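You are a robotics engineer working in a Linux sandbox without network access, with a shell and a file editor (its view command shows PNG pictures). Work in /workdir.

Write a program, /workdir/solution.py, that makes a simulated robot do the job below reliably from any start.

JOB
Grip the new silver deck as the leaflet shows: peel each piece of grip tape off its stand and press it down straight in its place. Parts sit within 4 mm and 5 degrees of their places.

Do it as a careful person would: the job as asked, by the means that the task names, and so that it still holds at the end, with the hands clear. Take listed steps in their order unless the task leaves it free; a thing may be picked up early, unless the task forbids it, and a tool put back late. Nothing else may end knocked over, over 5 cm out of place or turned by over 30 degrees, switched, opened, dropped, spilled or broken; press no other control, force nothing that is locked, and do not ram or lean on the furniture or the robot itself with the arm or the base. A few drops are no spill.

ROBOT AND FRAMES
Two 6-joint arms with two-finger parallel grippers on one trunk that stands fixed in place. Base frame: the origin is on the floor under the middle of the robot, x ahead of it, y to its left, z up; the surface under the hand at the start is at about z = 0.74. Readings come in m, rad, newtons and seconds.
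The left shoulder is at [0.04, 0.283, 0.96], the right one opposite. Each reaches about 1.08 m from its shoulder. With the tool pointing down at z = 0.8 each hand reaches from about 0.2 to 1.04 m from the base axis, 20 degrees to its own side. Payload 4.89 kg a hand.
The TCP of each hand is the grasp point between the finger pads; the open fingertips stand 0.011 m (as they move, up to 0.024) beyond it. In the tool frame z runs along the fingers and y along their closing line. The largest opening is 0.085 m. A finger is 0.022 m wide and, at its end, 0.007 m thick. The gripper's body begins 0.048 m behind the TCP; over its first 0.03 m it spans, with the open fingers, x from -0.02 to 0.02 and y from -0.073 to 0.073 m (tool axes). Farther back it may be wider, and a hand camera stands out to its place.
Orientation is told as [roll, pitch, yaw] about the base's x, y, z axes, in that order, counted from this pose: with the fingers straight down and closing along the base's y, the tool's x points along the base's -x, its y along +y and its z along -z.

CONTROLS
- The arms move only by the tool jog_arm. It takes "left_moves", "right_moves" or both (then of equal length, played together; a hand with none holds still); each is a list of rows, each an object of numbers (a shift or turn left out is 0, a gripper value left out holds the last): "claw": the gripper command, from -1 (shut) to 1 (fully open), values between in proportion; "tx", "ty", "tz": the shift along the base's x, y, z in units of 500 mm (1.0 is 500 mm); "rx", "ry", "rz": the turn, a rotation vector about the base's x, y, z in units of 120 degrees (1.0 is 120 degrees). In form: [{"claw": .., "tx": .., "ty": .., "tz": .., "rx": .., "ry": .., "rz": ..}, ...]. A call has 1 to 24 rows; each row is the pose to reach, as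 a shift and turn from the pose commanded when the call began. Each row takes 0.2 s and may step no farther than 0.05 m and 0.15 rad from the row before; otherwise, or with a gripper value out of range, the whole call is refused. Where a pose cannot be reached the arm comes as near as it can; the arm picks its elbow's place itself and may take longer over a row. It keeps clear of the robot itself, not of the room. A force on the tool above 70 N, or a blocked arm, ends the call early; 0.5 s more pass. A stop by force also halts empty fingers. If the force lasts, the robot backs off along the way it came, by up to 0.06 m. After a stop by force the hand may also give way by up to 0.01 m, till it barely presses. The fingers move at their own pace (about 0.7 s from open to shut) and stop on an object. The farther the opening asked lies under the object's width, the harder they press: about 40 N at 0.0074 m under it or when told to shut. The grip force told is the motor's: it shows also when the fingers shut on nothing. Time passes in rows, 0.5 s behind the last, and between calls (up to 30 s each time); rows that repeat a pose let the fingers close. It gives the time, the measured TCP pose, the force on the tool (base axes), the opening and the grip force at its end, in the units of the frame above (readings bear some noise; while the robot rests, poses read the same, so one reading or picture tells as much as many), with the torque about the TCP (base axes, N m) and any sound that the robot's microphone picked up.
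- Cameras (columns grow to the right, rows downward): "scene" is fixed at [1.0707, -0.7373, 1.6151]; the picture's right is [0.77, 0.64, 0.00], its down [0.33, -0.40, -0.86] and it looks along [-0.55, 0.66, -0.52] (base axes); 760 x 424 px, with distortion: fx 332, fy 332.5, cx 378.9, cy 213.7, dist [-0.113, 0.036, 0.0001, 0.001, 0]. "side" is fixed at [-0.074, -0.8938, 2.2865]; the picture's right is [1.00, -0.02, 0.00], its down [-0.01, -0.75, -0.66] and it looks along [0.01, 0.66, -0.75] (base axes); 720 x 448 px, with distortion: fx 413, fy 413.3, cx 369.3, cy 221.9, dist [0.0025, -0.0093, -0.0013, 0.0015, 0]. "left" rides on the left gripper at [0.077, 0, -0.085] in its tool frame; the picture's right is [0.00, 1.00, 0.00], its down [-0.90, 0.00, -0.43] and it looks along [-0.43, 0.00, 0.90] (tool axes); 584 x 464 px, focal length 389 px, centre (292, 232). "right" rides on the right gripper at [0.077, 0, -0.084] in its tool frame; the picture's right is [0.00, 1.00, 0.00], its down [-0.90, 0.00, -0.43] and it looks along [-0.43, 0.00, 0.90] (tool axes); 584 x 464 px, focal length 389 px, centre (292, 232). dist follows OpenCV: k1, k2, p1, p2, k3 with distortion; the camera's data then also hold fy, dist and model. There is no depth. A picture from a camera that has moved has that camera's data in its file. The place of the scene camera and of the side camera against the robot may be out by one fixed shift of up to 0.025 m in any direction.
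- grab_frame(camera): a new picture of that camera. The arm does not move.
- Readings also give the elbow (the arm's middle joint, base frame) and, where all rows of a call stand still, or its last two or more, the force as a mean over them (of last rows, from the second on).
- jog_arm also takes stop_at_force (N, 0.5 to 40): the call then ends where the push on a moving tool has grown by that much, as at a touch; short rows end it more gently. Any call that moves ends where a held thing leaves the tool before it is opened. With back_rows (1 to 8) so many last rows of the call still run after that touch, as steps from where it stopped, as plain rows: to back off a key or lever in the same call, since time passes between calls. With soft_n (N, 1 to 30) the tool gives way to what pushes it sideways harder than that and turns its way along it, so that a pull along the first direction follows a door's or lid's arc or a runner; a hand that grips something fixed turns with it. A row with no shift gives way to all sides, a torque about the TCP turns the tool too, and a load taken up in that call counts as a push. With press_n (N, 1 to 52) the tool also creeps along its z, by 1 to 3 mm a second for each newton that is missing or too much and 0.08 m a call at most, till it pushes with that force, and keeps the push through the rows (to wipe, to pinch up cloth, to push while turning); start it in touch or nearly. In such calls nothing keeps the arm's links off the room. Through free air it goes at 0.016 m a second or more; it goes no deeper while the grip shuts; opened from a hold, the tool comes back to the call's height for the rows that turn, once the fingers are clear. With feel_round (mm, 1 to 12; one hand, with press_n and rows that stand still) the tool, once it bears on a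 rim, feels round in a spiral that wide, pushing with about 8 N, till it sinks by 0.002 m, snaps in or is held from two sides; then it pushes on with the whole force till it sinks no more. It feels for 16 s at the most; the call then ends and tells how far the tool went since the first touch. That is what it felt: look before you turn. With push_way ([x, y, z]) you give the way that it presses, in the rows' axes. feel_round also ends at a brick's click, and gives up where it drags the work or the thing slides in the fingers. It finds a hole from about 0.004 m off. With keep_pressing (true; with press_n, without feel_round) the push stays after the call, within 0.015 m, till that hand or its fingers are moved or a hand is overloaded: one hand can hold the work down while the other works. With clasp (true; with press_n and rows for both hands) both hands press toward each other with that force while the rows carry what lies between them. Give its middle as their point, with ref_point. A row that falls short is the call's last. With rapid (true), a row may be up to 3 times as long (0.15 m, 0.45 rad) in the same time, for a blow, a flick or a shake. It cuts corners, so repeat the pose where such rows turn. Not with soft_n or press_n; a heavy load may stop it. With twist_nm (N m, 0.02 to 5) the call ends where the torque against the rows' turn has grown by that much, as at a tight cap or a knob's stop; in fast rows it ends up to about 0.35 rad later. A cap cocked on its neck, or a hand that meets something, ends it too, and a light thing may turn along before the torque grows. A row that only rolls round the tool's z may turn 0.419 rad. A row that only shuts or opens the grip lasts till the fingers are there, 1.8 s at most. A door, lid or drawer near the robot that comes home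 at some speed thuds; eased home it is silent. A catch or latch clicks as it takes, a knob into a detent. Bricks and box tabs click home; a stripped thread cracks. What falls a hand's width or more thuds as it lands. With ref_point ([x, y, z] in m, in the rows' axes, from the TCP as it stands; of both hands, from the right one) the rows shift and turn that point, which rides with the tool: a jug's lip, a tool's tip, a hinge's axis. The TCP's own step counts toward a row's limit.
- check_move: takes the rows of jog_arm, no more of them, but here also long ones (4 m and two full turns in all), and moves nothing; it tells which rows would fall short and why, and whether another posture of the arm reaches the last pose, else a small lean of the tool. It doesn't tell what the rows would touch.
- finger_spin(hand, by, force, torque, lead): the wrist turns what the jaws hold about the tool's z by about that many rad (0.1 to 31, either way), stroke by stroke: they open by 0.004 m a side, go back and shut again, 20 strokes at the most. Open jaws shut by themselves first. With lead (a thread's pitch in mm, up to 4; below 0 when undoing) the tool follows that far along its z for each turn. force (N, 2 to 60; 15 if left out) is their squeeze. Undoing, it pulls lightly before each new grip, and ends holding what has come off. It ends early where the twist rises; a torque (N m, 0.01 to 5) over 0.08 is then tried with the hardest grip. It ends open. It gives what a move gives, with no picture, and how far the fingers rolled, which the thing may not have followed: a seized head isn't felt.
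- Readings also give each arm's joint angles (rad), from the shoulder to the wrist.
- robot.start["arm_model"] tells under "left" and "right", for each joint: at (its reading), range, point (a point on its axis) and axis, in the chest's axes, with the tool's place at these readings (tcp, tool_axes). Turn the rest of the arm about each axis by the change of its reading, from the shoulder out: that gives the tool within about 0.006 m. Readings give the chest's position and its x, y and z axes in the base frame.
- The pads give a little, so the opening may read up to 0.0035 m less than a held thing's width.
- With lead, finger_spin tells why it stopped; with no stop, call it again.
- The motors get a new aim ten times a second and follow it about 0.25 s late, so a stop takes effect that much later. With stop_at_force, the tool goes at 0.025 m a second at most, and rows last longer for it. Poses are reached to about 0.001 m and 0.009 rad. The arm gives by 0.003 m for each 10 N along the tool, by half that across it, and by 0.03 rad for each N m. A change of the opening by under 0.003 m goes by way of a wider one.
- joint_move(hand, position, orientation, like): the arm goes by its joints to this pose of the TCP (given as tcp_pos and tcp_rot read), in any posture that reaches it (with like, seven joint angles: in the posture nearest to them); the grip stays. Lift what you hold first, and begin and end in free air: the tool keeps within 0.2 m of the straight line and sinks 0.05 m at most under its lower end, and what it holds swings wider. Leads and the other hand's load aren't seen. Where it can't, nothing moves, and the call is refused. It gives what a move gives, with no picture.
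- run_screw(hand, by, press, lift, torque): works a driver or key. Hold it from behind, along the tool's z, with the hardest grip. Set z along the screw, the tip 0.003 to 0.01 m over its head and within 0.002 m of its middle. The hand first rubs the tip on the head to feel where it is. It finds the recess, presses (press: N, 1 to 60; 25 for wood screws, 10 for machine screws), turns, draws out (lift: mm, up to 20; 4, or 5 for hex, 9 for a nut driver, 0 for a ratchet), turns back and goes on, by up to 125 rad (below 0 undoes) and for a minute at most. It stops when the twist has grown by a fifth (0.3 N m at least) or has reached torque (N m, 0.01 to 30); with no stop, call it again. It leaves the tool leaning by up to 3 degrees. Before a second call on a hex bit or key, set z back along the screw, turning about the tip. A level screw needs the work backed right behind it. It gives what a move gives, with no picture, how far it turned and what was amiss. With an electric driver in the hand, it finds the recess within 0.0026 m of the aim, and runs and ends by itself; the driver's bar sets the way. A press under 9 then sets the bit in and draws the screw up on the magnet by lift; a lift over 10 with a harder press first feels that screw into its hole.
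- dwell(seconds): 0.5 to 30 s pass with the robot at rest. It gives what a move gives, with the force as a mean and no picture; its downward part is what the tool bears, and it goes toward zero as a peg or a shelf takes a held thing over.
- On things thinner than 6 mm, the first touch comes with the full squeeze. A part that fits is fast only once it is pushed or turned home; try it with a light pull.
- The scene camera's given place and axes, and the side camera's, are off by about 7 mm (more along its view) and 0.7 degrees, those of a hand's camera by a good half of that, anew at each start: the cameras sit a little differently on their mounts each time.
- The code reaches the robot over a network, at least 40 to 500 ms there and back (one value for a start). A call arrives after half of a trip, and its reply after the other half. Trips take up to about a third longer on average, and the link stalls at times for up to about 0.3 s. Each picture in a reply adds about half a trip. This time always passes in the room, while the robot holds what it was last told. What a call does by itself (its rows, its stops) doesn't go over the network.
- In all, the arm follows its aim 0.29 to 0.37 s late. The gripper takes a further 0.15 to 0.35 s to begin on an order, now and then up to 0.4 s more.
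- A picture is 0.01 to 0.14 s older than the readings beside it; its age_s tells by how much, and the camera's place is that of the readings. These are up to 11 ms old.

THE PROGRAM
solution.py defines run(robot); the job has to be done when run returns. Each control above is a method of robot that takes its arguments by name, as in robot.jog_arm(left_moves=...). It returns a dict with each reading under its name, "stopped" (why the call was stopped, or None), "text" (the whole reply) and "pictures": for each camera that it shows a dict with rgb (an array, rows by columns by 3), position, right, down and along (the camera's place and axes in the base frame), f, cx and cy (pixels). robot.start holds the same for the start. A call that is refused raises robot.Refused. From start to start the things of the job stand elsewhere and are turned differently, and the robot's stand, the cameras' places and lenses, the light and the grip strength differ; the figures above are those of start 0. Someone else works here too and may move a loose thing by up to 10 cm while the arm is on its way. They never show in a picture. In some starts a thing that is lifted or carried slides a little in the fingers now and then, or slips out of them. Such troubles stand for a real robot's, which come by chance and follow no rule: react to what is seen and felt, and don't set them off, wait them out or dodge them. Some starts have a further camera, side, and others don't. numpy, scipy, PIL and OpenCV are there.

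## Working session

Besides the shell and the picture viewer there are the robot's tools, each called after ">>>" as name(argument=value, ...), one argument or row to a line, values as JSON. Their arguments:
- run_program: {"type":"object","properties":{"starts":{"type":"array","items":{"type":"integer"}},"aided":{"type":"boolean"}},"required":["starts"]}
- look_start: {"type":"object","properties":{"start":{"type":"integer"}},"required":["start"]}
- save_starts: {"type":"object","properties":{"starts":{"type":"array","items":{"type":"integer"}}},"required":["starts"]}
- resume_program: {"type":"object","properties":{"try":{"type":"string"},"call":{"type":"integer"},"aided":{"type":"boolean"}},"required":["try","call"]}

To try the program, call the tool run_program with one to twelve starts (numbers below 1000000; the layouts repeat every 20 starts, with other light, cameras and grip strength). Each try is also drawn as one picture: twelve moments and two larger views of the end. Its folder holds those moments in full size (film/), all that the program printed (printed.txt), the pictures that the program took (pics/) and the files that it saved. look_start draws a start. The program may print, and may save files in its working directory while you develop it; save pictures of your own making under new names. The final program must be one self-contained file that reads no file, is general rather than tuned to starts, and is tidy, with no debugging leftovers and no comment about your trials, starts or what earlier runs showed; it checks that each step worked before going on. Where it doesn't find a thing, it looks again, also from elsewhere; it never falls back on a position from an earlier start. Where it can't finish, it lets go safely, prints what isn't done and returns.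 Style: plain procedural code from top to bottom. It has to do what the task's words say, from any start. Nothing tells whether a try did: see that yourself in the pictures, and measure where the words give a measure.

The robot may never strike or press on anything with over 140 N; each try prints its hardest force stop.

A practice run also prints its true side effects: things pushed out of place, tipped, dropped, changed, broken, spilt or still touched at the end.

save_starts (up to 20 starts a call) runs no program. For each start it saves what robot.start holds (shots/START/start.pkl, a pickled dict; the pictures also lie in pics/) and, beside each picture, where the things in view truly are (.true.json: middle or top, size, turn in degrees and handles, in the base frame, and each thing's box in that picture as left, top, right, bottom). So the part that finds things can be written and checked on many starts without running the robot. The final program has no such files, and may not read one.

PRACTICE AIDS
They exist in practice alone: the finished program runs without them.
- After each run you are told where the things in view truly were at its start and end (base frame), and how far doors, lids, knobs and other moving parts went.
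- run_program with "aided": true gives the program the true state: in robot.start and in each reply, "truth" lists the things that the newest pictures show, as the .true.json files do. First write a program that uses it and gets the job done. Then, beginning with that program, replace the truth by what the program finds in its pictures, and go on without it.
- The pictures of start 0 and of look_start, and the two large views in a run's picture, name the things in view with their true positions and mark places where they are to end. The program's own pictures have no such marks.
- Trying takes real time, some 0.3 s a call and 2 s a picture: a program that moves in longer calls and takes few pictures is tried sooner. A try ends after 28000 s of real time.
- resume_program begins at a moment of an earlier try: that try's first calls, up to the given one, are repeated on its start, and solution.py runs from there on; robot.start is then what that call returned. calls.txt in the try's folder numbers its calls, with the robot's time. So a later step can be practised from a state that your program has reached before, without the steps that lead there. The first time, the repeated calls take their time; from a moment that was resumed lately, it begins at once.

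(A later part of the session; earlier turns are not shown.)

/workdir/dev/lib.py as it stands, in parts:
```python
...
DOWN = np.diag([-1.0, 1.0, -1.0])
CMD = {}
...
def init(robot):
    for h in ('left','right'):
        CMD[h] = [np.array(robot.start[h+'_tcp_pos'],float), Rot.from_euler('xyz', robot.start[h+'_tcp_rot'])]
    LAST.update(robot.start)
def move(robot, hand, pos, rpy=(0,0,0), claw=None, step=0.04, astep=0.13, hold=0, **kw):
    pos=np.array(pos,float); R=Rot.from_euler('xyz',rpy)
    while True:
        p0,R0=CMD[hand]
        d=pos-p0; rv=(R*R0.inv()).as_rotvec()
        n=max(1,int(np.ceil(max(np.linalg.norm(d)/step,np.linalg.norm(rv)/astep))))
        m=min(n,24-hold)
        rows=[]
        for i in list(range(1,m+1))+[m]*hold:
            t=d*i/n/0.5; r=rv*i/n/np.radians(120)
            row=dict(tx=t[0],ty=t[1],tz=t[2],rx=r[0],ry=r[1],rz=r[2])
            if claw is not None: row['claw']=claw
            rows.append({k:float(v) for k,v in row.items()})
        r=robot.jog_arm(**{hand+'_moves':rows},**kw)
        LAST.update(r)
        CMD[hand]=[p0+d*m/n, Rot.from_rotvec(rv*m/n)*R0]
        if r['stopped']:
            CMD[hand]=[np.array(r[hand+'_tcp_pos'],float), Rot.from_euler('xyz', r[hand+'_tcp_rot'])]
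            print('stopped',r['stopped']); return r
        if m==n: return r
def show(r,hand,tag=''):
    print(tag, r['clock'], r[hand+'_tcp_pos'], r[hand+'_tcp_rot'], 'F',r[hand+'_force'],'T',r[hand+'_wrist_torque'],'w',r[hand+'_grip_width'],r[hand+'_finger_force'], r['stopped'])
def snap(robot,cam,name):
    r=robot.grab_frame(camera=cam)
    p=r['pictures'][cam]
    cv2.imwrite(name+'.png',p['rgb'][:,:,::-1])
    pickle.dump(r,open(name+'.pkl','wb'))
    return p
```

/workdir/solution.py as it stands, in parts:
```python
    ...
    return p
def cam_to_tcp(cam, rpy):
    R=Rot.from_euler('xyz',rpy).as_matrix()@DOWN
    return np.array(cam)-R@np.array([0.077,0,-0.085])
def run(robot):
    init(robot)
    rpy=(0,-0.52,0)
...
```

View /workdir/tmp/x.png

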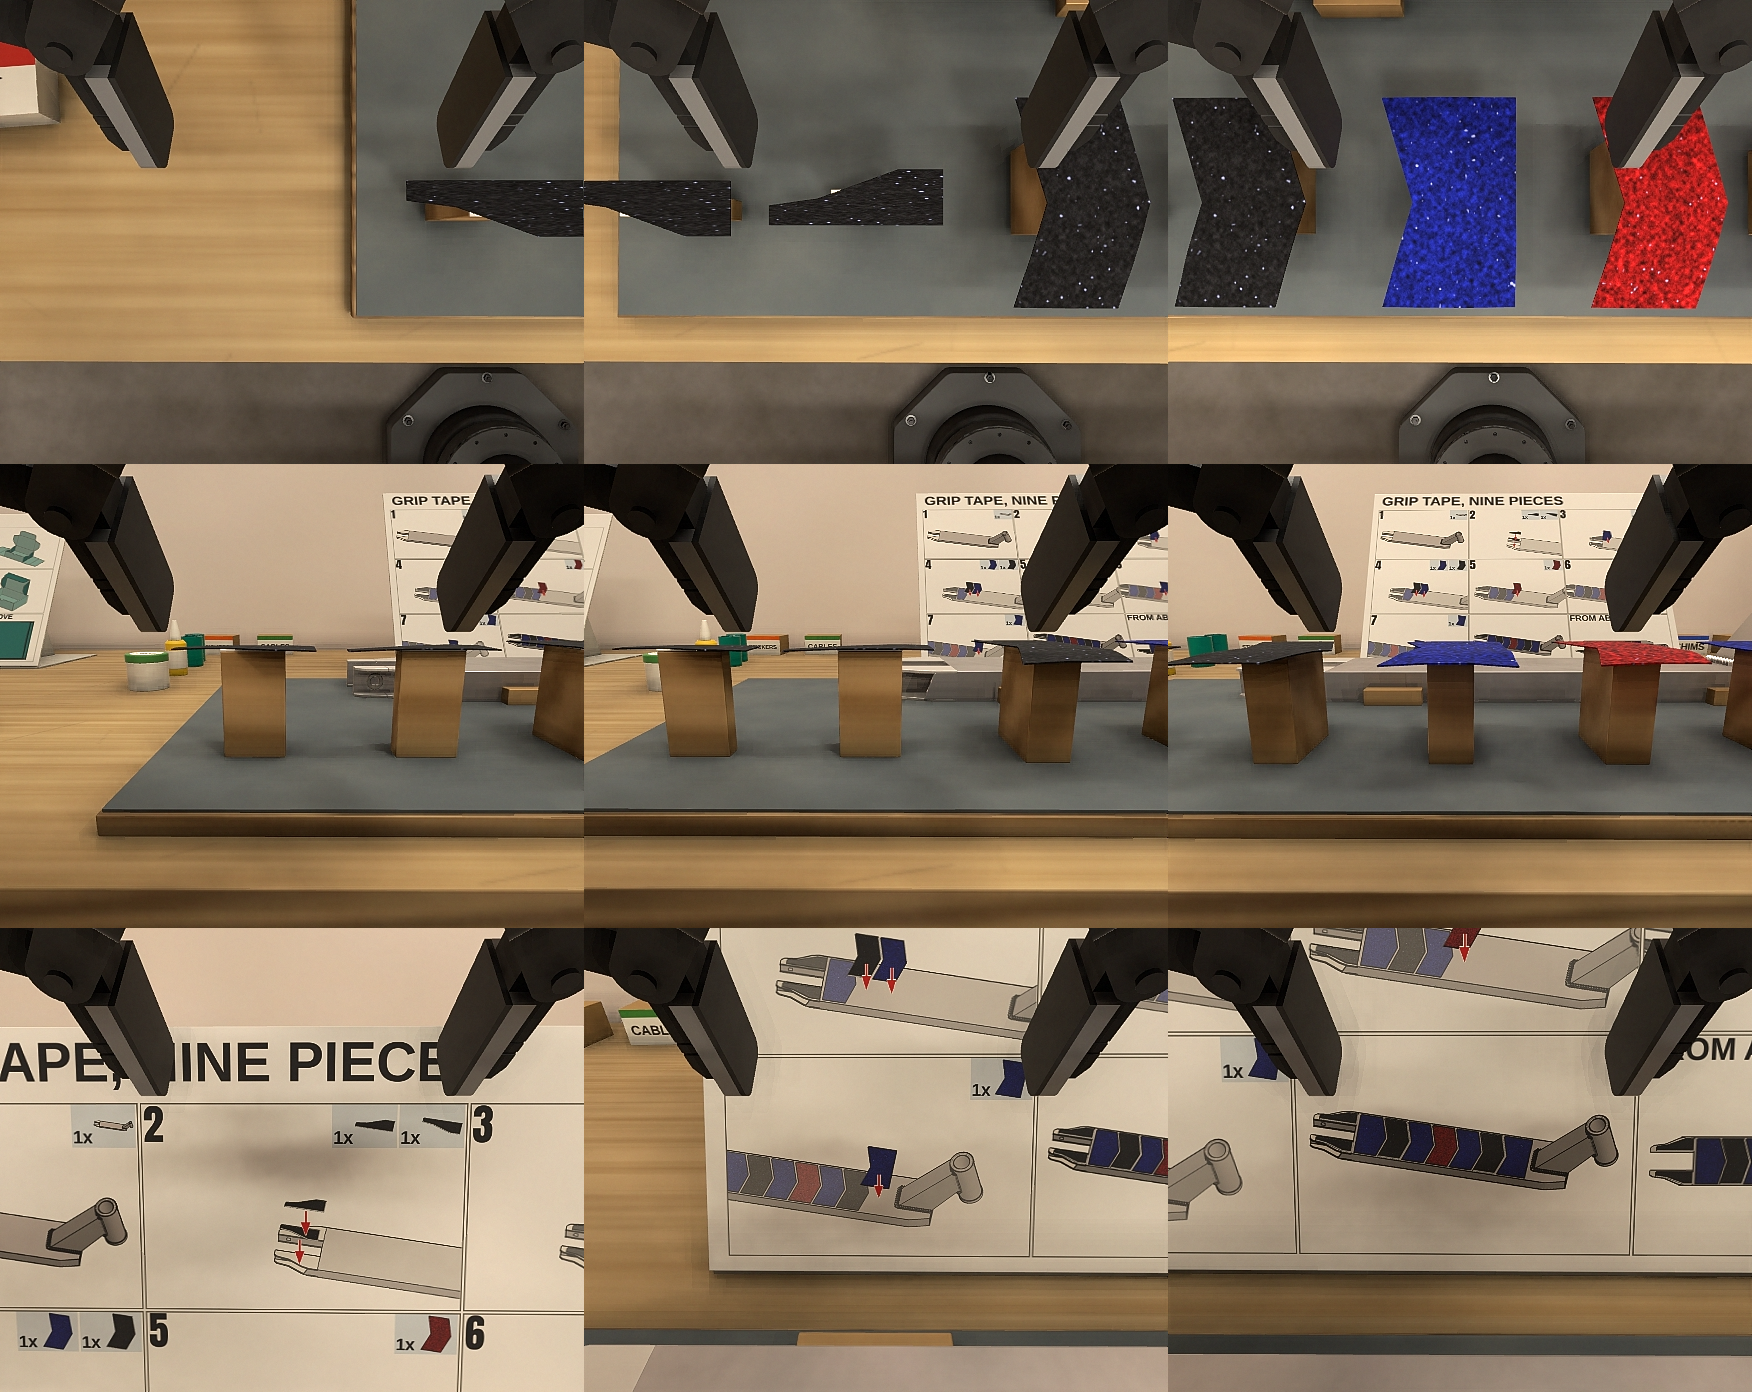

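```bash
cd /workdir; python3 - <<'EOF'
s=open('dev/lib.py').read()
s=s.replace("""        if m==n: return r
""","""        if np.linalg.norm(np.array(r[hand+'_tcp_pos'])-CMD[hand][0])>0.008 and 'press_n' not in kw:
            print('SHORT',CMD[hand][0],r[hand+'_tcp_pos']); print(r['text'][:400])
            CMD[hand]=[np.array(r[hand+'_tcp_pos'],float), Rot.from_euler('xyz', r[hand+'_tcp_rot'])]
            return r
        if m==n: return r
""")
s+='''
def cam_to_tcp(cam, rpy):
    R=Rot.from_euler('xyz',rpy).as_matrix()@DOWN
    return np.array(cam)-R@np.array([0.077,0,-0.085])
'''
open('dev/lib.py','w').write(s)
EOF
cat dev/lib.py > solution.py; cat >> solution.py <<'EOF'
def run(robot):
    init(robot)
    rpy=(0,-0.52,0)
    n=np.array([-0.82,0,0.57]); up=np.array([0.57,0,0.82]); base=np.array([0.856,-0.006,0.74])
    move(robot,'left',[0.78,0.0,0.95],rpy)
    k=0
    for (s,y,d) in [(0.06,0,0.16),(0.06,-0.125,0.16),(0.055,-0.135,0.145),(0.065,-0.12,0.14),(0.07,-0.145,0.135),(0.065,-0.105,0.13),(0.06,-0.1,0.13),(0.06,-0.13,0.13)]:
        c=base+up*s+n*d+[0,y,0]
        r=move(robot,'left',cam_to_tcp(c,rpy),rpy,hold=2); show(r,'left')
        snap(robot,'left',f'l{k}'); k+=1
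    move(robot,'left',[0.75,-0.1,0.92],rpy)
    rpy=(0,0.3,0)
    for k,y in enumerate([-0.12,0.05,0.22]):
        r=move(robot,'left',cam_to_tcp([0.72,y,0.98],rpy),rpy,hold=2); show(r,'left')
        snap(robot,'left',f'd{k}')
    rpy=(0,0.445,0)
    for k,y in enumerate([0.367,0.272,0.173,0.079,-0.015,-0.112]):
        r=move(robot,'left',cam_to_tcp([0.571,y,0.97],rpy),rpy,hold=2); show(r,'left')
        snap(robot,'left',f't{k}')
    move(robot,'left',[0.65,0.25,0.95],(0,0,0))
    rpy=(0,-0.9,0)
    r=move(robot,'left',[0.70,0.25,0.87],rpy)
    r=move(robot,'left',[0.72,0.25,0.85],rpy,hold=2); snap(robot,'left','u0')
    move(robot,'left',[0.70,0.25,0.95],rpy)
EOF
```

```text
(no output)
```

>>> run_program(
  starts=[0],
  aided=true,
)

```text
start 0: the program ran to its end; ended at 63 s after 41 calls; force stops 0; side effects: none; picture: runs/005_start0/film.png
truly, at the start (base frame, m): black grip tape strip middle [0.572, 0.367, 0.812], turned -90.0 degrees; black grip tape strip middle [0.57, 0.272, 0.812], turned -90.0 degrees; blue grip tape heel piece middle [0.571, -0.112, 0.811], turned -90.0 degrees; black grip tape chevron middle [0.571, 0.173, 0.811], turned -90.0 degrees; blue grip tape chevron middle [0.571, -0.297, 0.811], turned -90.0 degrees; red grip tape chevron middle [0.571, -0.015, 0.811], turned -90.0 degrees; blue grip tape chevron middle [0.571, -0.391, 0.811], turned -90.0 degrees; black grip tape chevron middle [0.571, -0.203, 0.811], turned -90.0 degrees; blue grip tape toe piece middle [0.571, 0.079, 0.811], turned -90.0 degrees; grease pot middle [0.826, -0.555, 0.762], turned -100.0 degrees; threadlock dropper middle [0.926, -0.56, 0.779], turned 90.0 degrees; grip tape kit board middle [0.666, -0.02, 0.776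], turned -90.0 degrees
truly, at the end (base frame, m): black grip tape strip middle [0.572, 0.367, 0.812], turned -90.0 degrees; black grip tape strip middle [0.57, 0.272, 0.812], turned -90.0 degrees; blue grip tape heel piece middle [0.571, -0.112, 0.811], turned -90.0 degrees; black grip tape chevron middle [0.571, 0.173, 0.811], turned -90.0 degrees; blue grip tape chevron middle [0.571, -0.297, 0.811], turned -90.0 degrees; red grip tape chevron middle [0.571, -0.015, 0.811], turned -90.0 degrees; blue grip tape chevron middle [0.571, -0.391, 0.811], turned -90.0 degrees; black grip tape chevron middle [0.571, -0.203, 0.811], turned -90.0 degrees; blue grip tape toe piece middle [0.571, 0.079, 0.811], turned -90.0 degrees; grip tape kit board middle [0.666, -0.02, 0.776], turned -90.0 degrees; grease pot middle [0.826, -0.555, 0.762], turned -100.0 degrees; paste pot middle [0.826, 0.515, 0.761], turned -100.0 degrees; grip tape leaflet middle [0.959, -0.004, 0.873], turned -89.0 degrees; new silver scooter deck middle [0.751, -0.041, 0.856], turned -90.0 degrees; lube dropper middle [0.926, 0.51, 0.779], turned 90.0 degrees; threadlock dropper middle [0.926, -0.56, 0.779], turned 90.0 degrees
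 5.1 [0.8689, -0.0064, 0.8446] [-0.002, -0.522, 0.0] F [0.4, -0.2, 0.1] T [-0.01, 0.02, 0.0] w 0.0853 0.0 None
 8.2 [0.8683, -0.1307, 0.8442] [-0.002, -0.522, 0.0] F [0.1, -0.4, -0.7] T [0.01, 0.02, -0.01] w 0.0853 0.1 None
 10.7 [0.8777, -0.1415, 0.8321] [-0.002, -0.522, 0.0] F [-0.2, -0.7, -1.0] T [0.0, 0.02, -0.01] w 0.0853 0.1 None
 13.1 [0.8886, -0.1261, 0.8373] [-0.002, -0.522, 0.0] F [-0.9, -0.4, 0.1] T [-0.01, 0.01, -0.04] w 0.0853 0.1 None
 15.5 [0.8946, -0.1513, 0.8385] [-0.002, -0.52, 0.0] F [0.2, 0.5, 0.7] T [0.03, 0.01, 0.02] w 0.0853 0.0 None
 18.2 [0.8958, -0.1112, 0.8315] [-0.002, -0.522, 0.0] F [-0.2, 0.2, 0.2] T [-0.01, -0.01, 0.03] w 0.0853 0.0 None
 20.5 [0.8923, -0.106, 0.8272] [-0.002, -0.522, 0.0] F [-0.1, 0.2, 0.0] T [0.0, 0.0, -0.02] w 0.0853 0.0 None
 22.9 [0.8929, -0.1364, 0.8283] [-0.002, -0.522, 0.0] F [0.0, 0.6, 0.0] T [0.04, 0.03, -0.01] w 0.0853 0.1 None
SHORT [ 0.76844169 -0.12        0.87604134] [0.7634, -0.1153, 0.8852]
clock: 28.0
left_tcp_pos: [0.7634, -0.1153, 0.8852]
left_tcp_rot: [-0.002, 0.122, -0.002]
left_force: [0.0, 0.6, 0.2]
left_wrist_torque: [-0.01, 0.02, 0.01]
left_grip_width: 0.0853
left_finger_force: 0.1
left_joint angles: [0.482, 1.344, 0.0, 0.019, 1.257, 1.513, 0.478]
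left_elbow: [0.4241, 0.2205, 1.054]
left hand out of reach, approached as far as the arm can: row 6 (row 6: joint 3 at its end (1
 28.0 [0.7634, -0.1153, 0.8852] [-0.002, 0.122, -0.002] F [0.0, 0.6, 0.2] T [-0.01, 0.02, 0.01] w 0.0853 0.1 None
 31.3 [0.768, 0.0503, 0.8767] [-0.002, 0.297, -0.003] F [0.7, -0.4, -0.6] T [-0.04, -0.01, -0.01] w 0.0853 0.1 None
 34.5 [0.768, 0.2202, 0.8764] [-0.002, 0.297, -0.003] F [-0.2, 0.1, -0.2] T [0.02, -0.04, 0.01] w 0.0853 0.0 None
 37.9 [0.6046, 0.3675, 0.8612] [-0.002, 0.442, 0.002] F [0.5, 1.2, 1.0] T [0.01, -0.01, 0.02] w 0.0853 0.0 None
 40.7 [0.6046, 0.2729, 0.8602] [0.0, 0.442, 0.002] F [0.1, -0.8, 0.2] T [0.03, 0.03, 0.0] w 0.0853 0.0 None
 43.5 [0.6042, 0.1729, 0.8601] [0.0, 0.442, 0.002] F [0.1, 0.1, -0.4] T [-0.01, 0.01, -0.03] w 0.0853 0.1 None
 46.3 [0.6046, 0.079, 0.8597] [0.0, 0.442, 0.002] F [-0.4, 0.2, -0.1] T [-0.03, -0.02, 0.02] w 0.0853 0.0 None
 49.2 [0.6036, -0.0143, 0.8601] [0.0, 0.442, 0.002] F [0.7, 0.2, 0.0] T [0.0, 0.02, -0.01] w 0.0853 0.1 None
 52.0 [0.6031, -0.1127, 0.8604] [0.0, 0.442, 0.002] F [1.0, 0.7, -1.3] T [0.0, 0.0, 0.02] w 0.0853 0.0 None
```

```bash
cd /workdir; python3 -c "
import pickle,cv2,numpy as np
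d='runs/005_start0/'
L=lambda n:cv2.imread(d+n+'.png')[::-1,::-1]
g=lambda im:np.clip(im.astype(float)*1.4,0,255).astype(np.uint8)
cv2.imwrite('tmp/x.png',g(np.vstack([np.hstack([L(n) for n in row]) for row in [['d2','d1','d0'],['u0','t0','t5']]])))
cv2.imwrite('tmp/y.png',g(cv2.resize(L('l7')[170:330],None,fx=3.3,fy=3.3,interpolation=cv2.INTER_CUBIC)))
"
```

```text
(no output)
```

View /workdir/tmp/x.png

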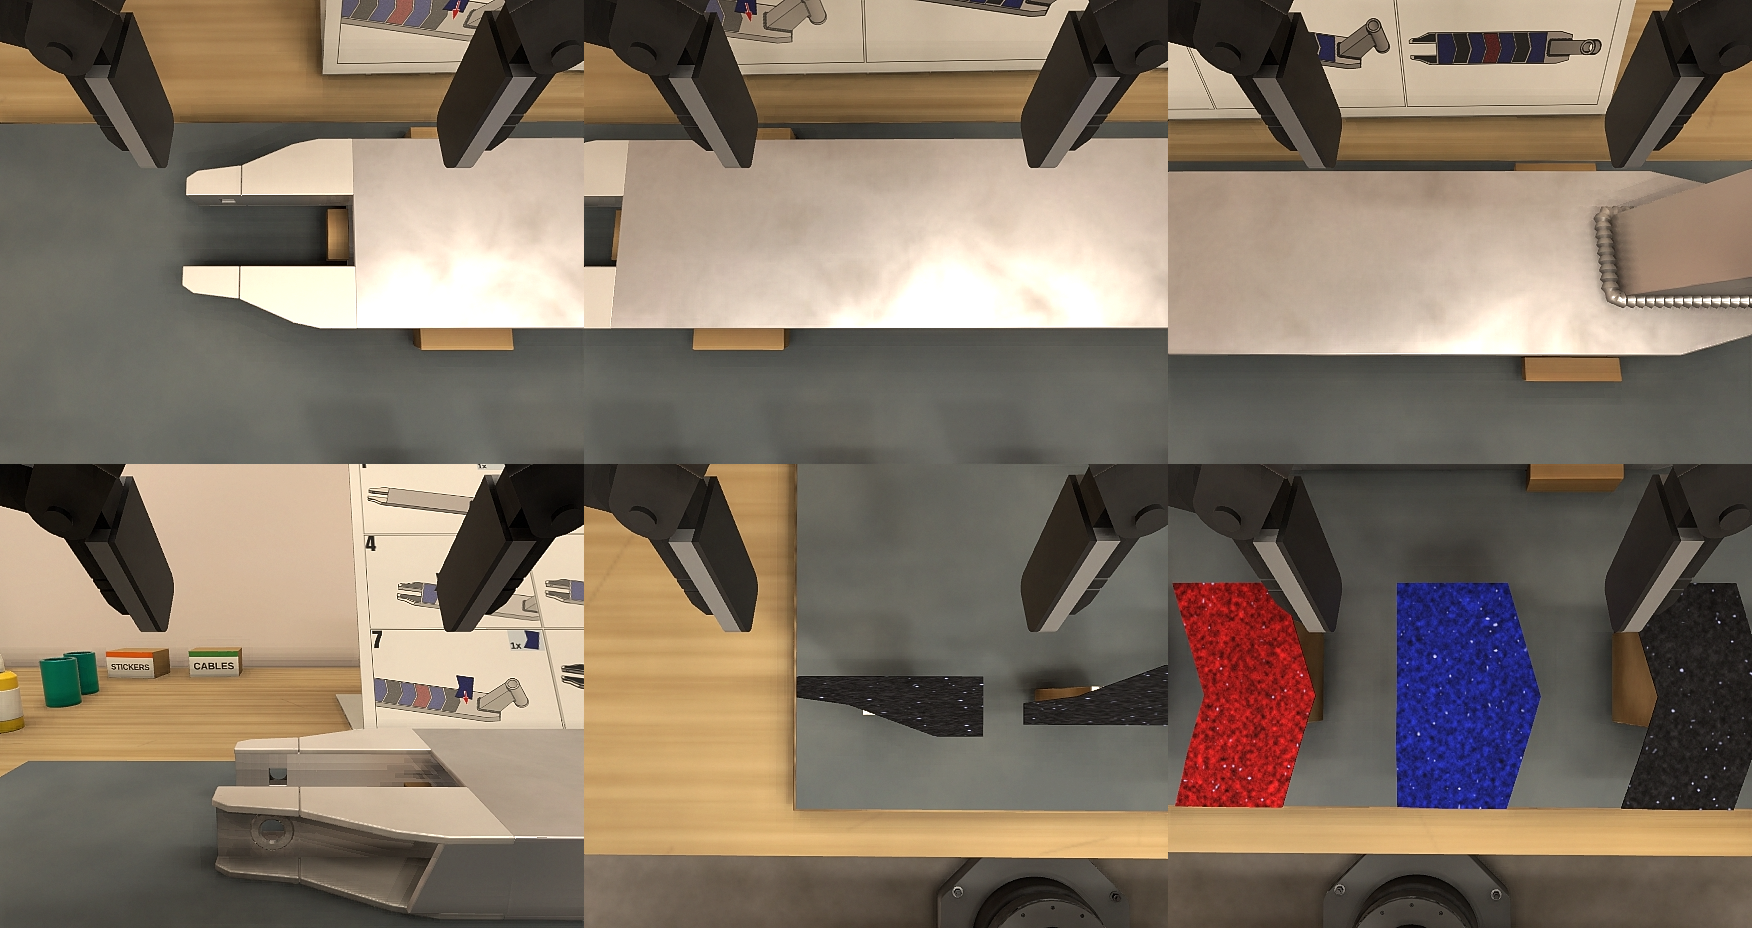

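View /workdir/tmp/y.png

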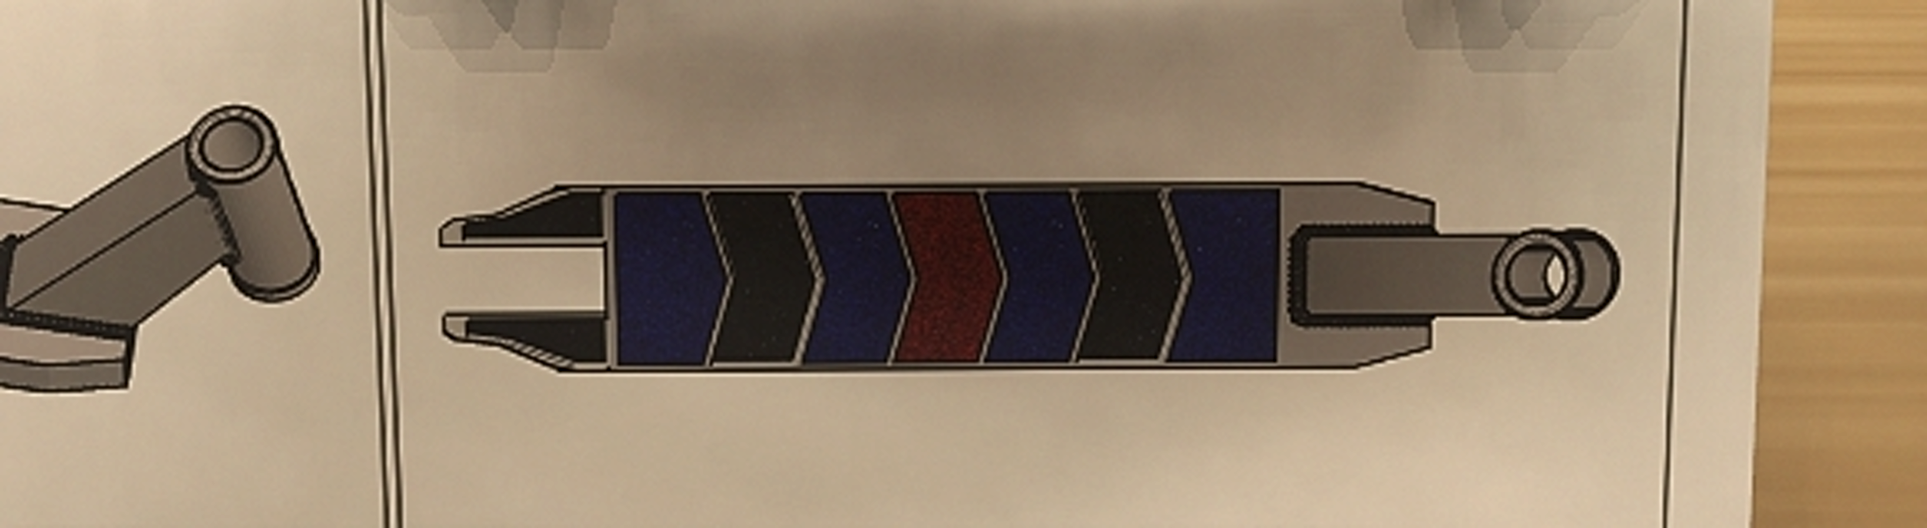

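```bash
cd /workdir; cat > dev/geo.py <<'EOF'
import numpy as np, cv2, pickle
def load(path):
    r=pickle.load(open(path,'rb')); return list(r['pictures'].values())[0], r
def project(p,P):
    d=np.asarray(P,float)-p['position']
    z=d@p['along']
    return np.stack([p['f']*(d@p['right'])/z+p['cx'], p['f']*(d@p['down'])/z+p['cy']],-1)
def back(p,uv,z):
    uv=np.asarray(uv,float)
    d=p['along']+((uv[...,0:1]-p['cx'])*p['right']+(uv[...,1:2]-p['cy'])*p['down'])/p['f']
    return p['position']+d*((z-p['position'][2])/d[...,2:3])
def ortho(p,z,x0,x1,y0,y1,res=0.0005):
    # rows: x from x1 down to x0; cols: y from y1 down to y0
    xs=np.arange(x1,x0,-res); ys=np.arange(y1,y0,-res)
    X,Y=np.meshgrid(xs,ys,indexing='ij')
    uv=project(p,np.stack([X,Y,np.full_like(X,z)],-1)).astype(np.float32)-0.5
    return cv2.remap(p['rgb'],uv[...,0],uv[...,1],cv2.INTER_CUBIC)
EOF
python3 - <<'EOF'
import sys; sys.path.insert(0,'/workdir/dev')
from geo import *
d='/workdir/runs/005_start0/'
ims=[]
for k in range(1,8):
    p,r=load(d+f'l{k}.pkl')
    print(k,[t['centre'] for t in r['truth'] if 'leaflet' in t['name']],p['position'])
    g=cv2.cvtColor(p['rgb'],cv2.COLOR_RGB2GRAY)
    ims.append(p['rgb'][::-1,::-1])
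cv2.imwrite('/workdir/tmp/x.png',np.vstack([np.hstack(ims[0:3]),np.hstack(ims[3:6])])[:,:,::-1])
EOF
```

```text
1 [[0.952, -0.006, 0.873]] [ 0.7599 -0.1306  0.8792]
2 [[0.952, -0.006, 0.873]] [ 0.7694 -0.1413  0.8675]
3 [[0.952, -0.006, 0.873]] [ 0.7797 -0.1262  0.8723]
4 [[0.954, -0.007, 0.873]] [ 0.7861 -0.151   0.8739]
5 [[0.959, -0.004, 0.873]] [ 0.7869 -0.1114  0.8663]
6 [[0.959, -0.004, 0.873]] [ 0.7835 -0.106   0.8623]
7 [[0.959, -0.004, 0.873]] [ 0.7844 -0.1362  0.8633]
```

View /workdir/tmp/x.png

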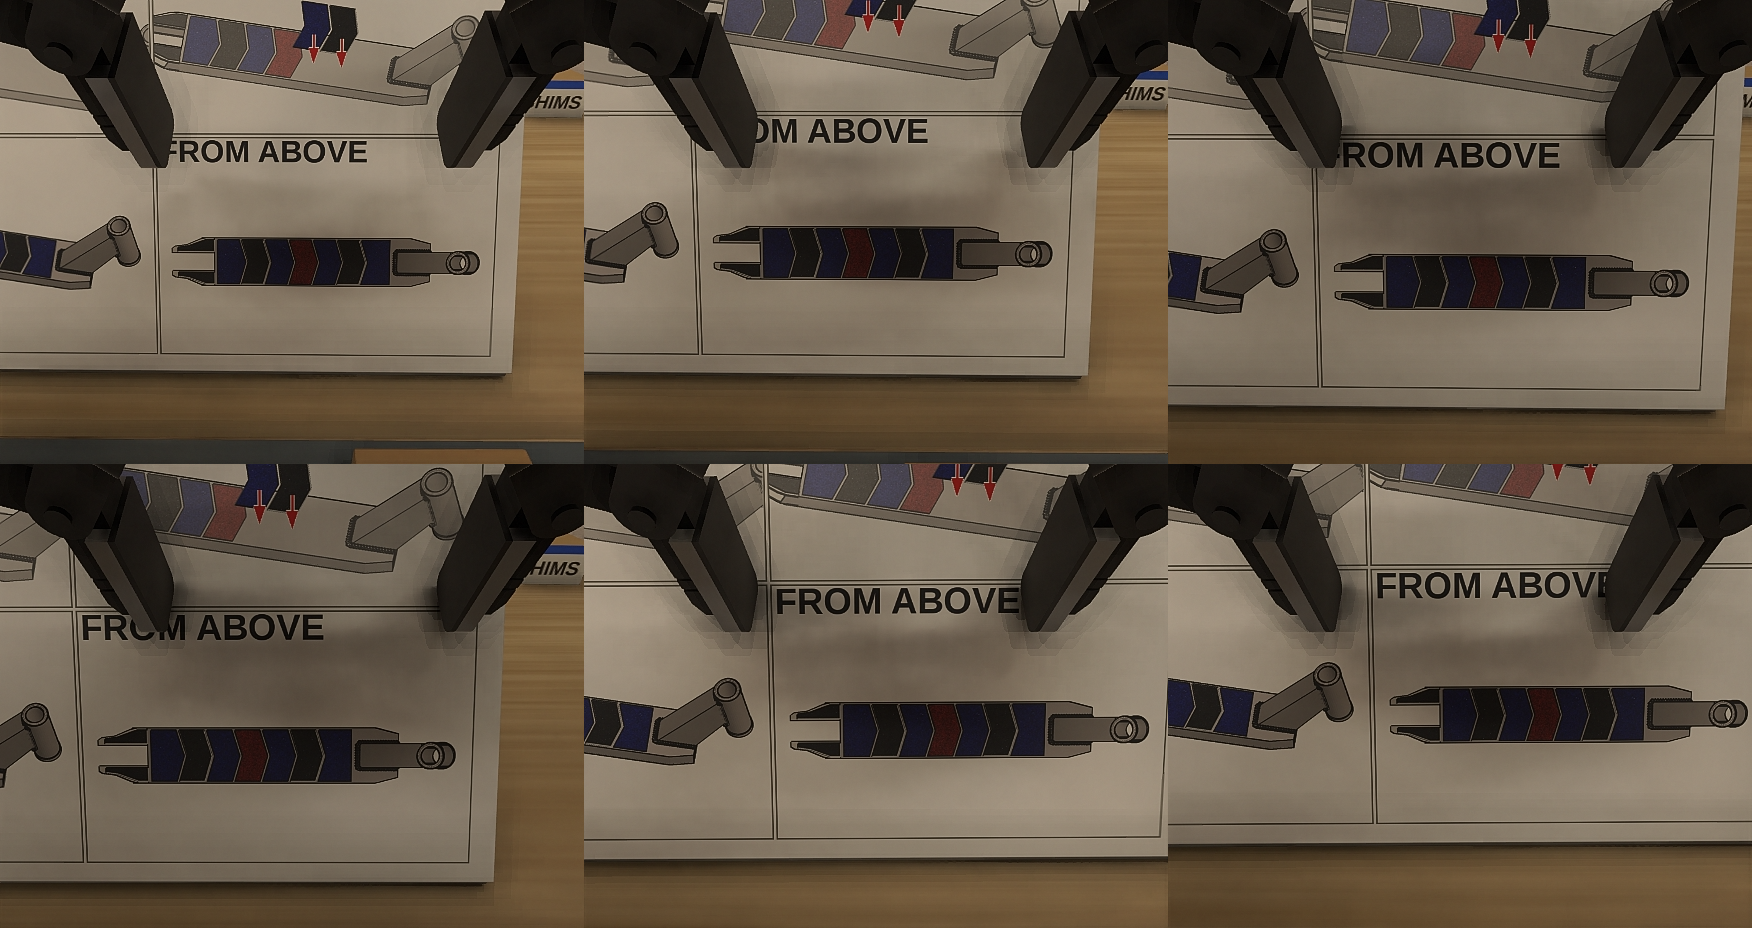

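```bash
cd /workdir; python3 - <<'EOF'
import sys; sys.path.insert(0,'/workdir/dev')
from geo import *
d='/workdir/runs/005_start0/'
P=[load(d+f'l{k}.pkl')[0]['rgb'][::-1,::-1].copy() for k in range(1,8)]
g=cv2.cvtColor(P[1],cv2.COLOR_RGB2GRAY).astype(float)
def line(pts,vertical,w=2):
    out=[]
    (x0,y0),(x1,y1)=pts
    for t in np.linspace(0,1,60):
        x=x0+(x1-x0)*t;y=y0+(y1-y0)*t
        if vertical:
            yi=int(round(y));xi=int(round(x)); seg=g[yi,xi-w:xi+w+1]; j=np.argmin(seg)+xi-w
            a,b,c=g[yi,j-1:j+2]; out.append((j+0.5*(a-c)/(a-2*b+c+1e-9),yi))
        else:
            yi=int(round(y));xi=int(round(x)); seg=g[yi-w:yi+w+1,xi]; j=np.argmin(seg)+yi-w
            a,b,c=g[j-1:j+2,xi]; out.append((xi,j+0.5*(a-c)/(a-2*b+c+1e-9)))
    vx,vy,x,y=cv2.fitLine(np.float32(out),cv2.DIST_HUBER,0,.01,.01).ravel()
    return np.cross([x,y,1],[x+vx,y+vy,1])
Lf=line([(112,130),(118,345)],True,1); Rt=line([(493,130),(480,345)],True); T=line([(180,115),(430,117)],False,1); B=line([(125,354),(470,357)],False)
cs=[np.cross(a,b) for a,b in [(Lf,T),(Rt,T),(Rt,B),(Lf,B)]]; cs=np.float32([c[:2]/c[2] for c in cs]); print(cs)
W,Hh=2100,1400
# aspect from calibrated homography
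K=np.array([[389,0,291.5],[0,389,231.5],[0,0,1]])
H=cv2.getPerspectiveTransform(np.float32([[0,0],[1,0],[1,1],[0,1]]),cs); M=np.linalg.inv(K)@H
asp=np.linalg.norm(M[:,1])/np.linalg.norm(M[:,0]); print('aspect',asp, 'ortho', M[:,0]@M[:,1]/np.linalg.norm(M[:,1])/np.linalg.norm(M[:,0]))
H=cv2.getPerspectiveTransform(np.float32([[0,0],[W,0],[W,W*asp],[0,W*asp]]),cs)
S=np.array([[1,0,0],[0,1,450],[0,0,1.]]); H=H@S
ref=cv2.warpPerspective(P[1],H,(W,500),flags=cv2.INTER_CUBIC|cv2.WARP_INVERSE_MAP)
acc=[]
sift=cv2.SIFT_create()
for im in P:
    big=cv2.resize(im,None,fx=4,fy=4,interpolation=cv2.INTER_CUBIC)
    k1,d1=sift.detectAndCompute(ref,None);k2,d2=sift.detectAndCompute(big,None)
    m=[a for a,b in cv2.BFMatcher().knnMatch(d1,d2,k=2) if a.distance<0.75*b.distance]
    Hm,_=cv2.findHomography(np.float32([k1[a.queryIdx].pt for a in m]),np.float32([k2[a.trainIdx].pt for a in m]),cv2.RANSAC,3)
    hp=lambda x:(lambda y:y-cv2.GaussianBlur(y,(0,0),20))(cv2.cvtColor(x,cv2.COLOR_RGB2GRAY).astype(np.float32))
    cc,Hm=cv2.findTransformECC(hp(ref),hp(big),Hm.astype(np.float32),cv2.MOTION_HOMOGRAPHY,(3,60,1e-6),None,3); print(cc)
    acc.append(cv2.warpPerspective(big,Hm,(W,500),flags=cv2.INTER_CUBIC|cv2.WARP_INVERSE_MAP).astype(float))
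av=np.mean(acc,0); np.save('tmp/leaf.npy',av)
o=np.clip((av/150)**0.6*255,0,255).astype(np.uint8)
cv2.imwrite('tmp/leaf.png',o[:,:,::-1])
cv2.imwrite('tmp/leaf2.png',cv2.resize(o[60:420,60:760,::-1],None,fx=2.5,fy=2.5,interpolation=cv2.INTER_CUBIC))
EOF
```

```text
[[      nan       nan]
 [491.91525 117.91142]
 [478.71915 356.44736]
 [      nan       nan]]
aspect nan ortho nan<stdin>:20: RuntimeWarning: invalid value encountered in divide
Traceback (most recent call last):
  File "<stdin>", line 35, in <module>
cv2.error: OpenCV(4.12.0) /io/opencv/modules/calib3d/src/fundam.cpp:383: error: (-5:Bad argument) The input arrays should be 2D or 3D point sets in function 'findHomography'
```

View /workdir/tmp/leaf.png

```text
The path /workdir/tmp/leaf.png does not exist. Please provide a valid path.
```

View /workdir/tmp/leaf2.png

```text
The path /workdir/tmp/leaf2.png does not exist. Please provide a valid path.
```

```bash
cd /workdir; cat > dev/leaf.py <<'EOF'
import sys; sys.path.insert(0,'/workdir/dev')
from geo import *
d='/workdir/runs/005_start0/'
P=[load(d+f'l{k}.pkl')[0]['rgb'][::-1,::-1].copy() for k in range(1,8)]
g=cv2.cvtColor(P[1],cv2.COLOR_RGB2GRAY).astype(float)
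def line(pts,vertical,w=2):
    out=[]
    (x0,y0),(x1,y1)=pts
    for t in np.linspace(0,1,60):
        x=x0+(x1-x0)*t;y=y0+(y1-y0)*t
        yi=int(round(y));xi=int(round(x))
        if vertical:
            seg=g[yi,xi-w:xi+w+1]; wt=np.maximum(seg.max()-seg-10,0)+1e-6; out.append((xi-w+wt@np.arange(2*w+1)/wt.sum(),yi))
        else:
            seg=g[yi-w:yi+w+1,xi]; wt=np.maximum(seg.max()-seg-10,0)+1e-6; out.append((xi,yi-w+wt@np.arange(2*w+1)/wt.sum()))
    vx,vy,x,y=cv2.fitLine(np.float32(out),cv2.DIST_HUBER,0,.01,.01).ravel()
    return np.cross([x,y,1],[x+vx,y+vy,1])
Lf=line([(110,130),(116,345)],True,6); Rt=line([(492,130),(480,345)],True,4); T=line([(180,113),(430,115)],False,6); B=line([(125,354),(470,357)],False,4)
cs=[np.cross(a,b) for a,b in [(Lf,T),(Rt,T),(Rt,B),(Lf,B)]]; cs=np.float32([c[:2]/c[2] for c in cs]); print(cs)
W,Hh=2100,1400
K=np.array([[389,0,291.5],[0,389,231.5],[0,0,1]])
H=cv2.getPerspectiveTransform(np.float32([[0,0],[1,0],[1,1],[0,1]]),cs); M=np.linalg.inv(K)@H
asp=np.linalg.norm(M[:,1])/np.linalg.norm(M[:,0]); print('aspect',asp, 'ortho', M[:,0]@M[:,1]/np.linalg.norm(M[:,1])/np.linalg.norm(M[:,0]))
H=cv2.getPerspectiveTransform(np.float32([[0,0],[W,0],[W,W*asp],[0,W*asp]]),cs)
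S=np.array([[1,0,50],[0,1,530],[0,0,1.]]); H=H@S; W=2000
ref=cv2.warpPerspective(P[1],H,(W,500),flags=cv2.INTER_CUBIC|cv2.WARP_INVERSE_MAP)
acc=[]
sift=cv2.SIFT_create()
for im in P:
    big=cv2.resize(im,None,fx=4,fy=4,interpolation=cv2.INTER_CUBIC)
    k1,d1=sift.detectAndCompute(ref,None);k2,d2=sift.detectAndCompute(big,None)
    m=[a for a,b in cv2.BFMatcher().knnMatch(d1,d2,k=2) if a.distance<0.75*b.distance]
    Hm,_=cv2.findHomography(np.float32([k1[a.queryIdx].pt for a in m]),np.float32([k2[a.trainIdx].pt for a in m]),cv2.RANSAC,3)
    hp=lambda x:(lambda y:y-cv2.GaussianBlur(y,(0,0),20))(cv2.cvtColor(x,cv2.COLOR_RGB2GRAY).astype(np.float32))
    cc,Hm=cv2.findTransformECC(hp(ref),hp(big),Hm.astype(np.float32),cv2.MOTION_HOMOGRAPHY,(3,60,1e-6),None,3); print(cc)
    acc.append(cv2.warpPerspective(big,Hm,(W,500),flags=cv2.INTER_CUBIC|cv2.WARP_INVERSE_MAP).astype(float))
av=np.mean(acc,0); np.save('tmp/leaf.npy',av)
o=np.clip((av/150)**0.6*255,0,255).astype(np.uint8)
cv2.imwrite('tmp/leaf.png',o[:,:,::-1])
cv2.imwrite('tmp/leaf2.png',cv2.resize(o[60:440,0:700,::-1],None,fx=2.5,fy=2.5,interpolation=cv2.INTER_CUBIC))
EOF
python3 dev/leaf.py
```

```text
[[109.055145 114.03262 ]
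 [490.18253  113.09051 ]
 [479.59442  356.84747 ]
 [115.78177  353.78302 ]]
aspect 0.651653401946873 ortho -0.004760578333934183
0.8787086147296742
0.9780650961685528
0.9401535226145523
0.9296019916838831
0.9238787576203487
0.9211328180129313
0.9301261216556235
```

View /workdir/tmp/leaf.png

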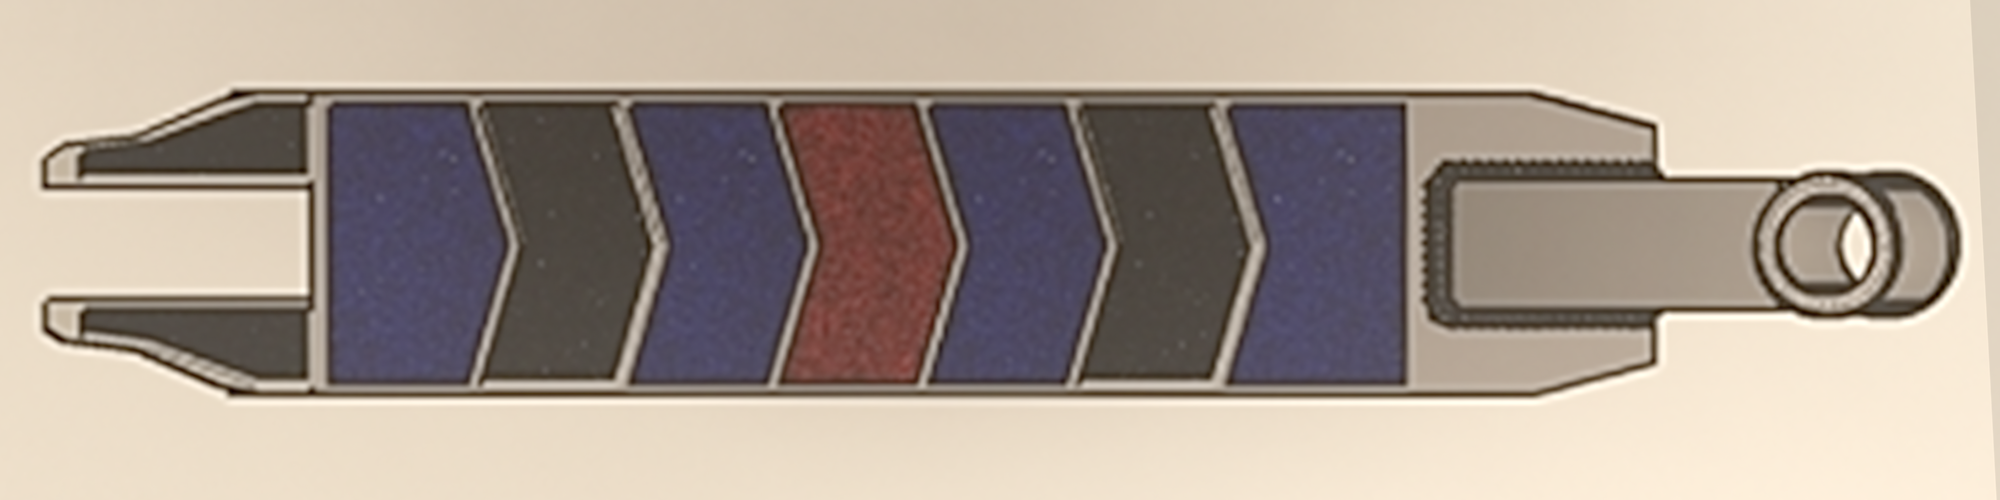

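View /workdir/tmp/leaf2.png

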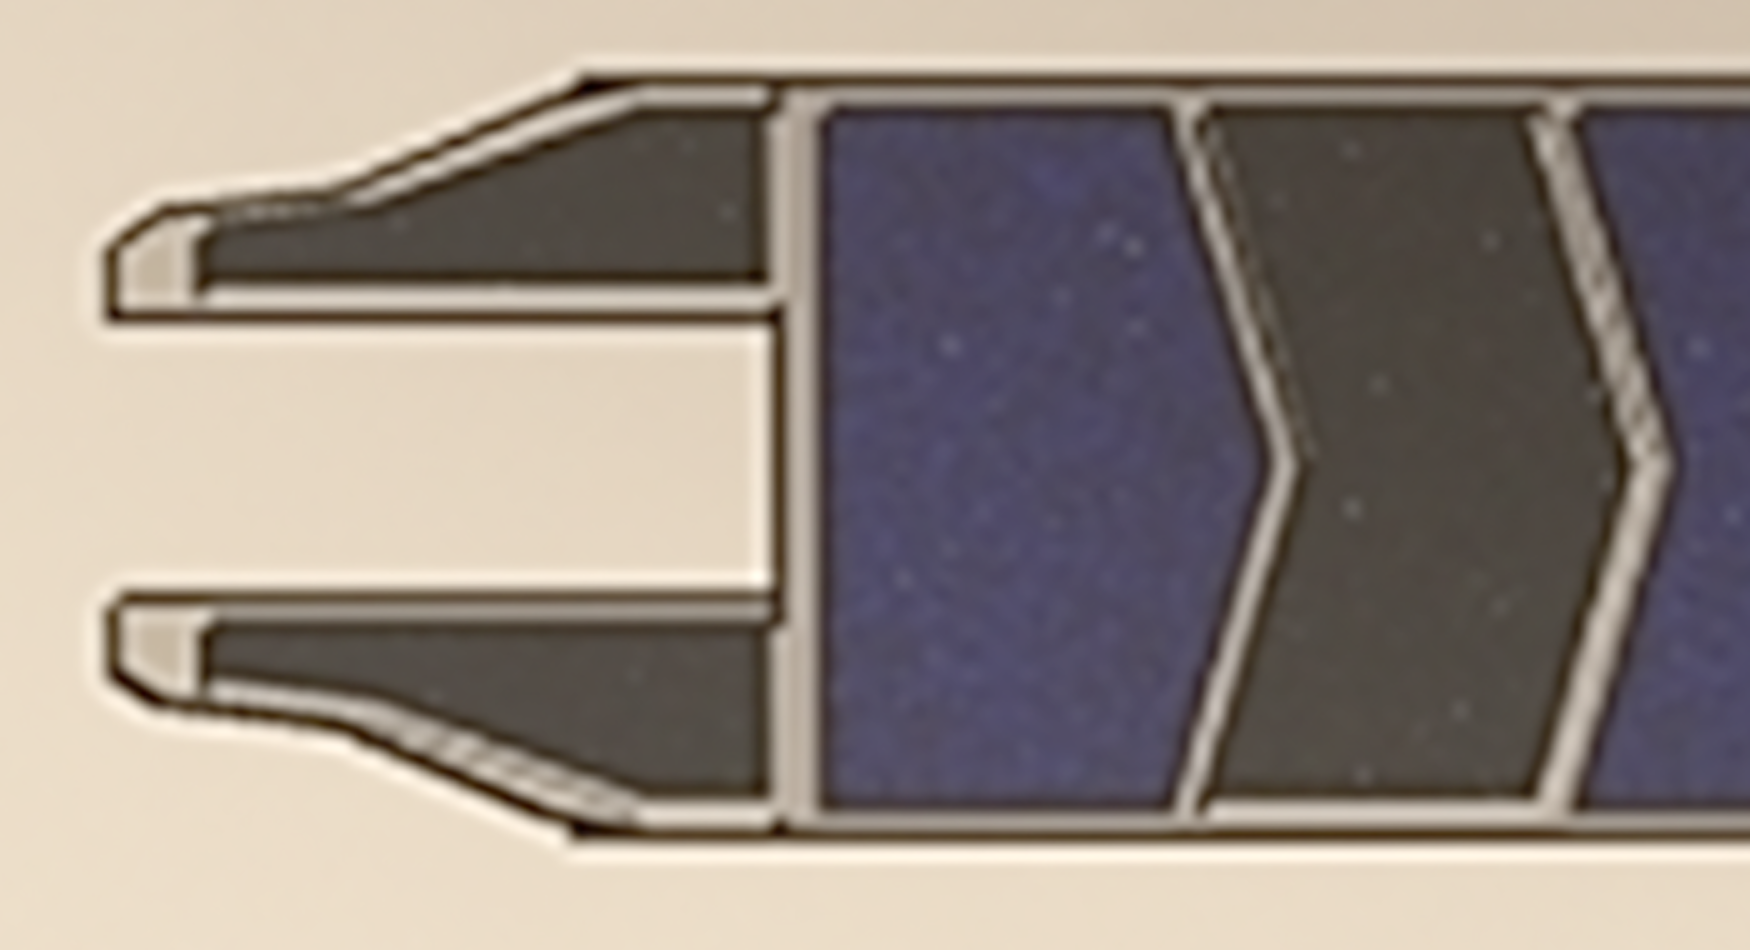

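```bash
cd /workdir; cat >> dev/lib.py <<'EOF'
def claw_for(w): return float(np.clip(w/0.085*2-1,-1,1))
def tr(r,name,near=None):
    L=[t for t in r.get('truth',[]) if name in t['name']]
    if near is not None: L=sorted(L,key=lambda t:np.linalg.norm(np.array(t['centre'][:2])-near))[:1]
    for t in L: print('    truth',t['name'],t['centre'],t['size'],'yaw',t['yaw'],'tilt',t['tilt'],t['foot_top_z'])
def here(hand): return CMD[hand][0].copy(), CMD[hand][1].as_euler('xyz')
EOF
cat dev/lib.py > solution.py; cat >> solution.py <<'EOF'
def run(robot):
    init(robot)
    move(robot,'left',[0.751,0.1,0.85])
    for w in [0.085,0.07,0.06,0.05,0.04,0.025,0.015,0.0]:
        r=move(robot,'left',[0.751,0.1,0.82],claw=claw_for(w),hold=5)
        r=move(robot,'left',[0.751,0.1,0.78],stop_at_force=3,step=0.002); show(r,'left',f'touch {w}')
        r=robot.dwell(seconds=0.5); show(r,'left','   dwell')
        r=move(robot,'left',[0.751,0.1,0.82])
    print(r['text'])
    move(robot,'left',[0.751,0.1,0.87],claw=claw_for(0.07))
    r=move(robot,'left',[0.571,0.168,0.87],hold=2)
    snap(robot,'left','g0')
    r=move(robot,'left',[0.571,0.168,0.826],hold=2,claw=claw_for(0.062)); show(r,'left')
    snap(robot,'left','g1')
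    for w in [0.056,0.052,0.048,0.044]:
        r=move(robot,'left',[0.571,0.168,0.826],hold=5,claw=claw_for(w)); show(r,'left',f'w {w}')
        p=snap(robot,'left',f'g_{int(w*1000)}'); tr(r,'black grip tape chevron',[0.571,0.173])
    for dz in [0.002,0.004,0.007,0.01,0.02,0.04]:
        r=move(robot,'left',[0.571,0.168,0.826+dz],hold=2,step=0.002); show(r,'left',f'dz {dz}')
        tr(r,'black grip tape chevron',[0.571,0.173])
    snap(robot,'left','g2')
    print(r['text'])
EOF
```

```text
(no output)
```

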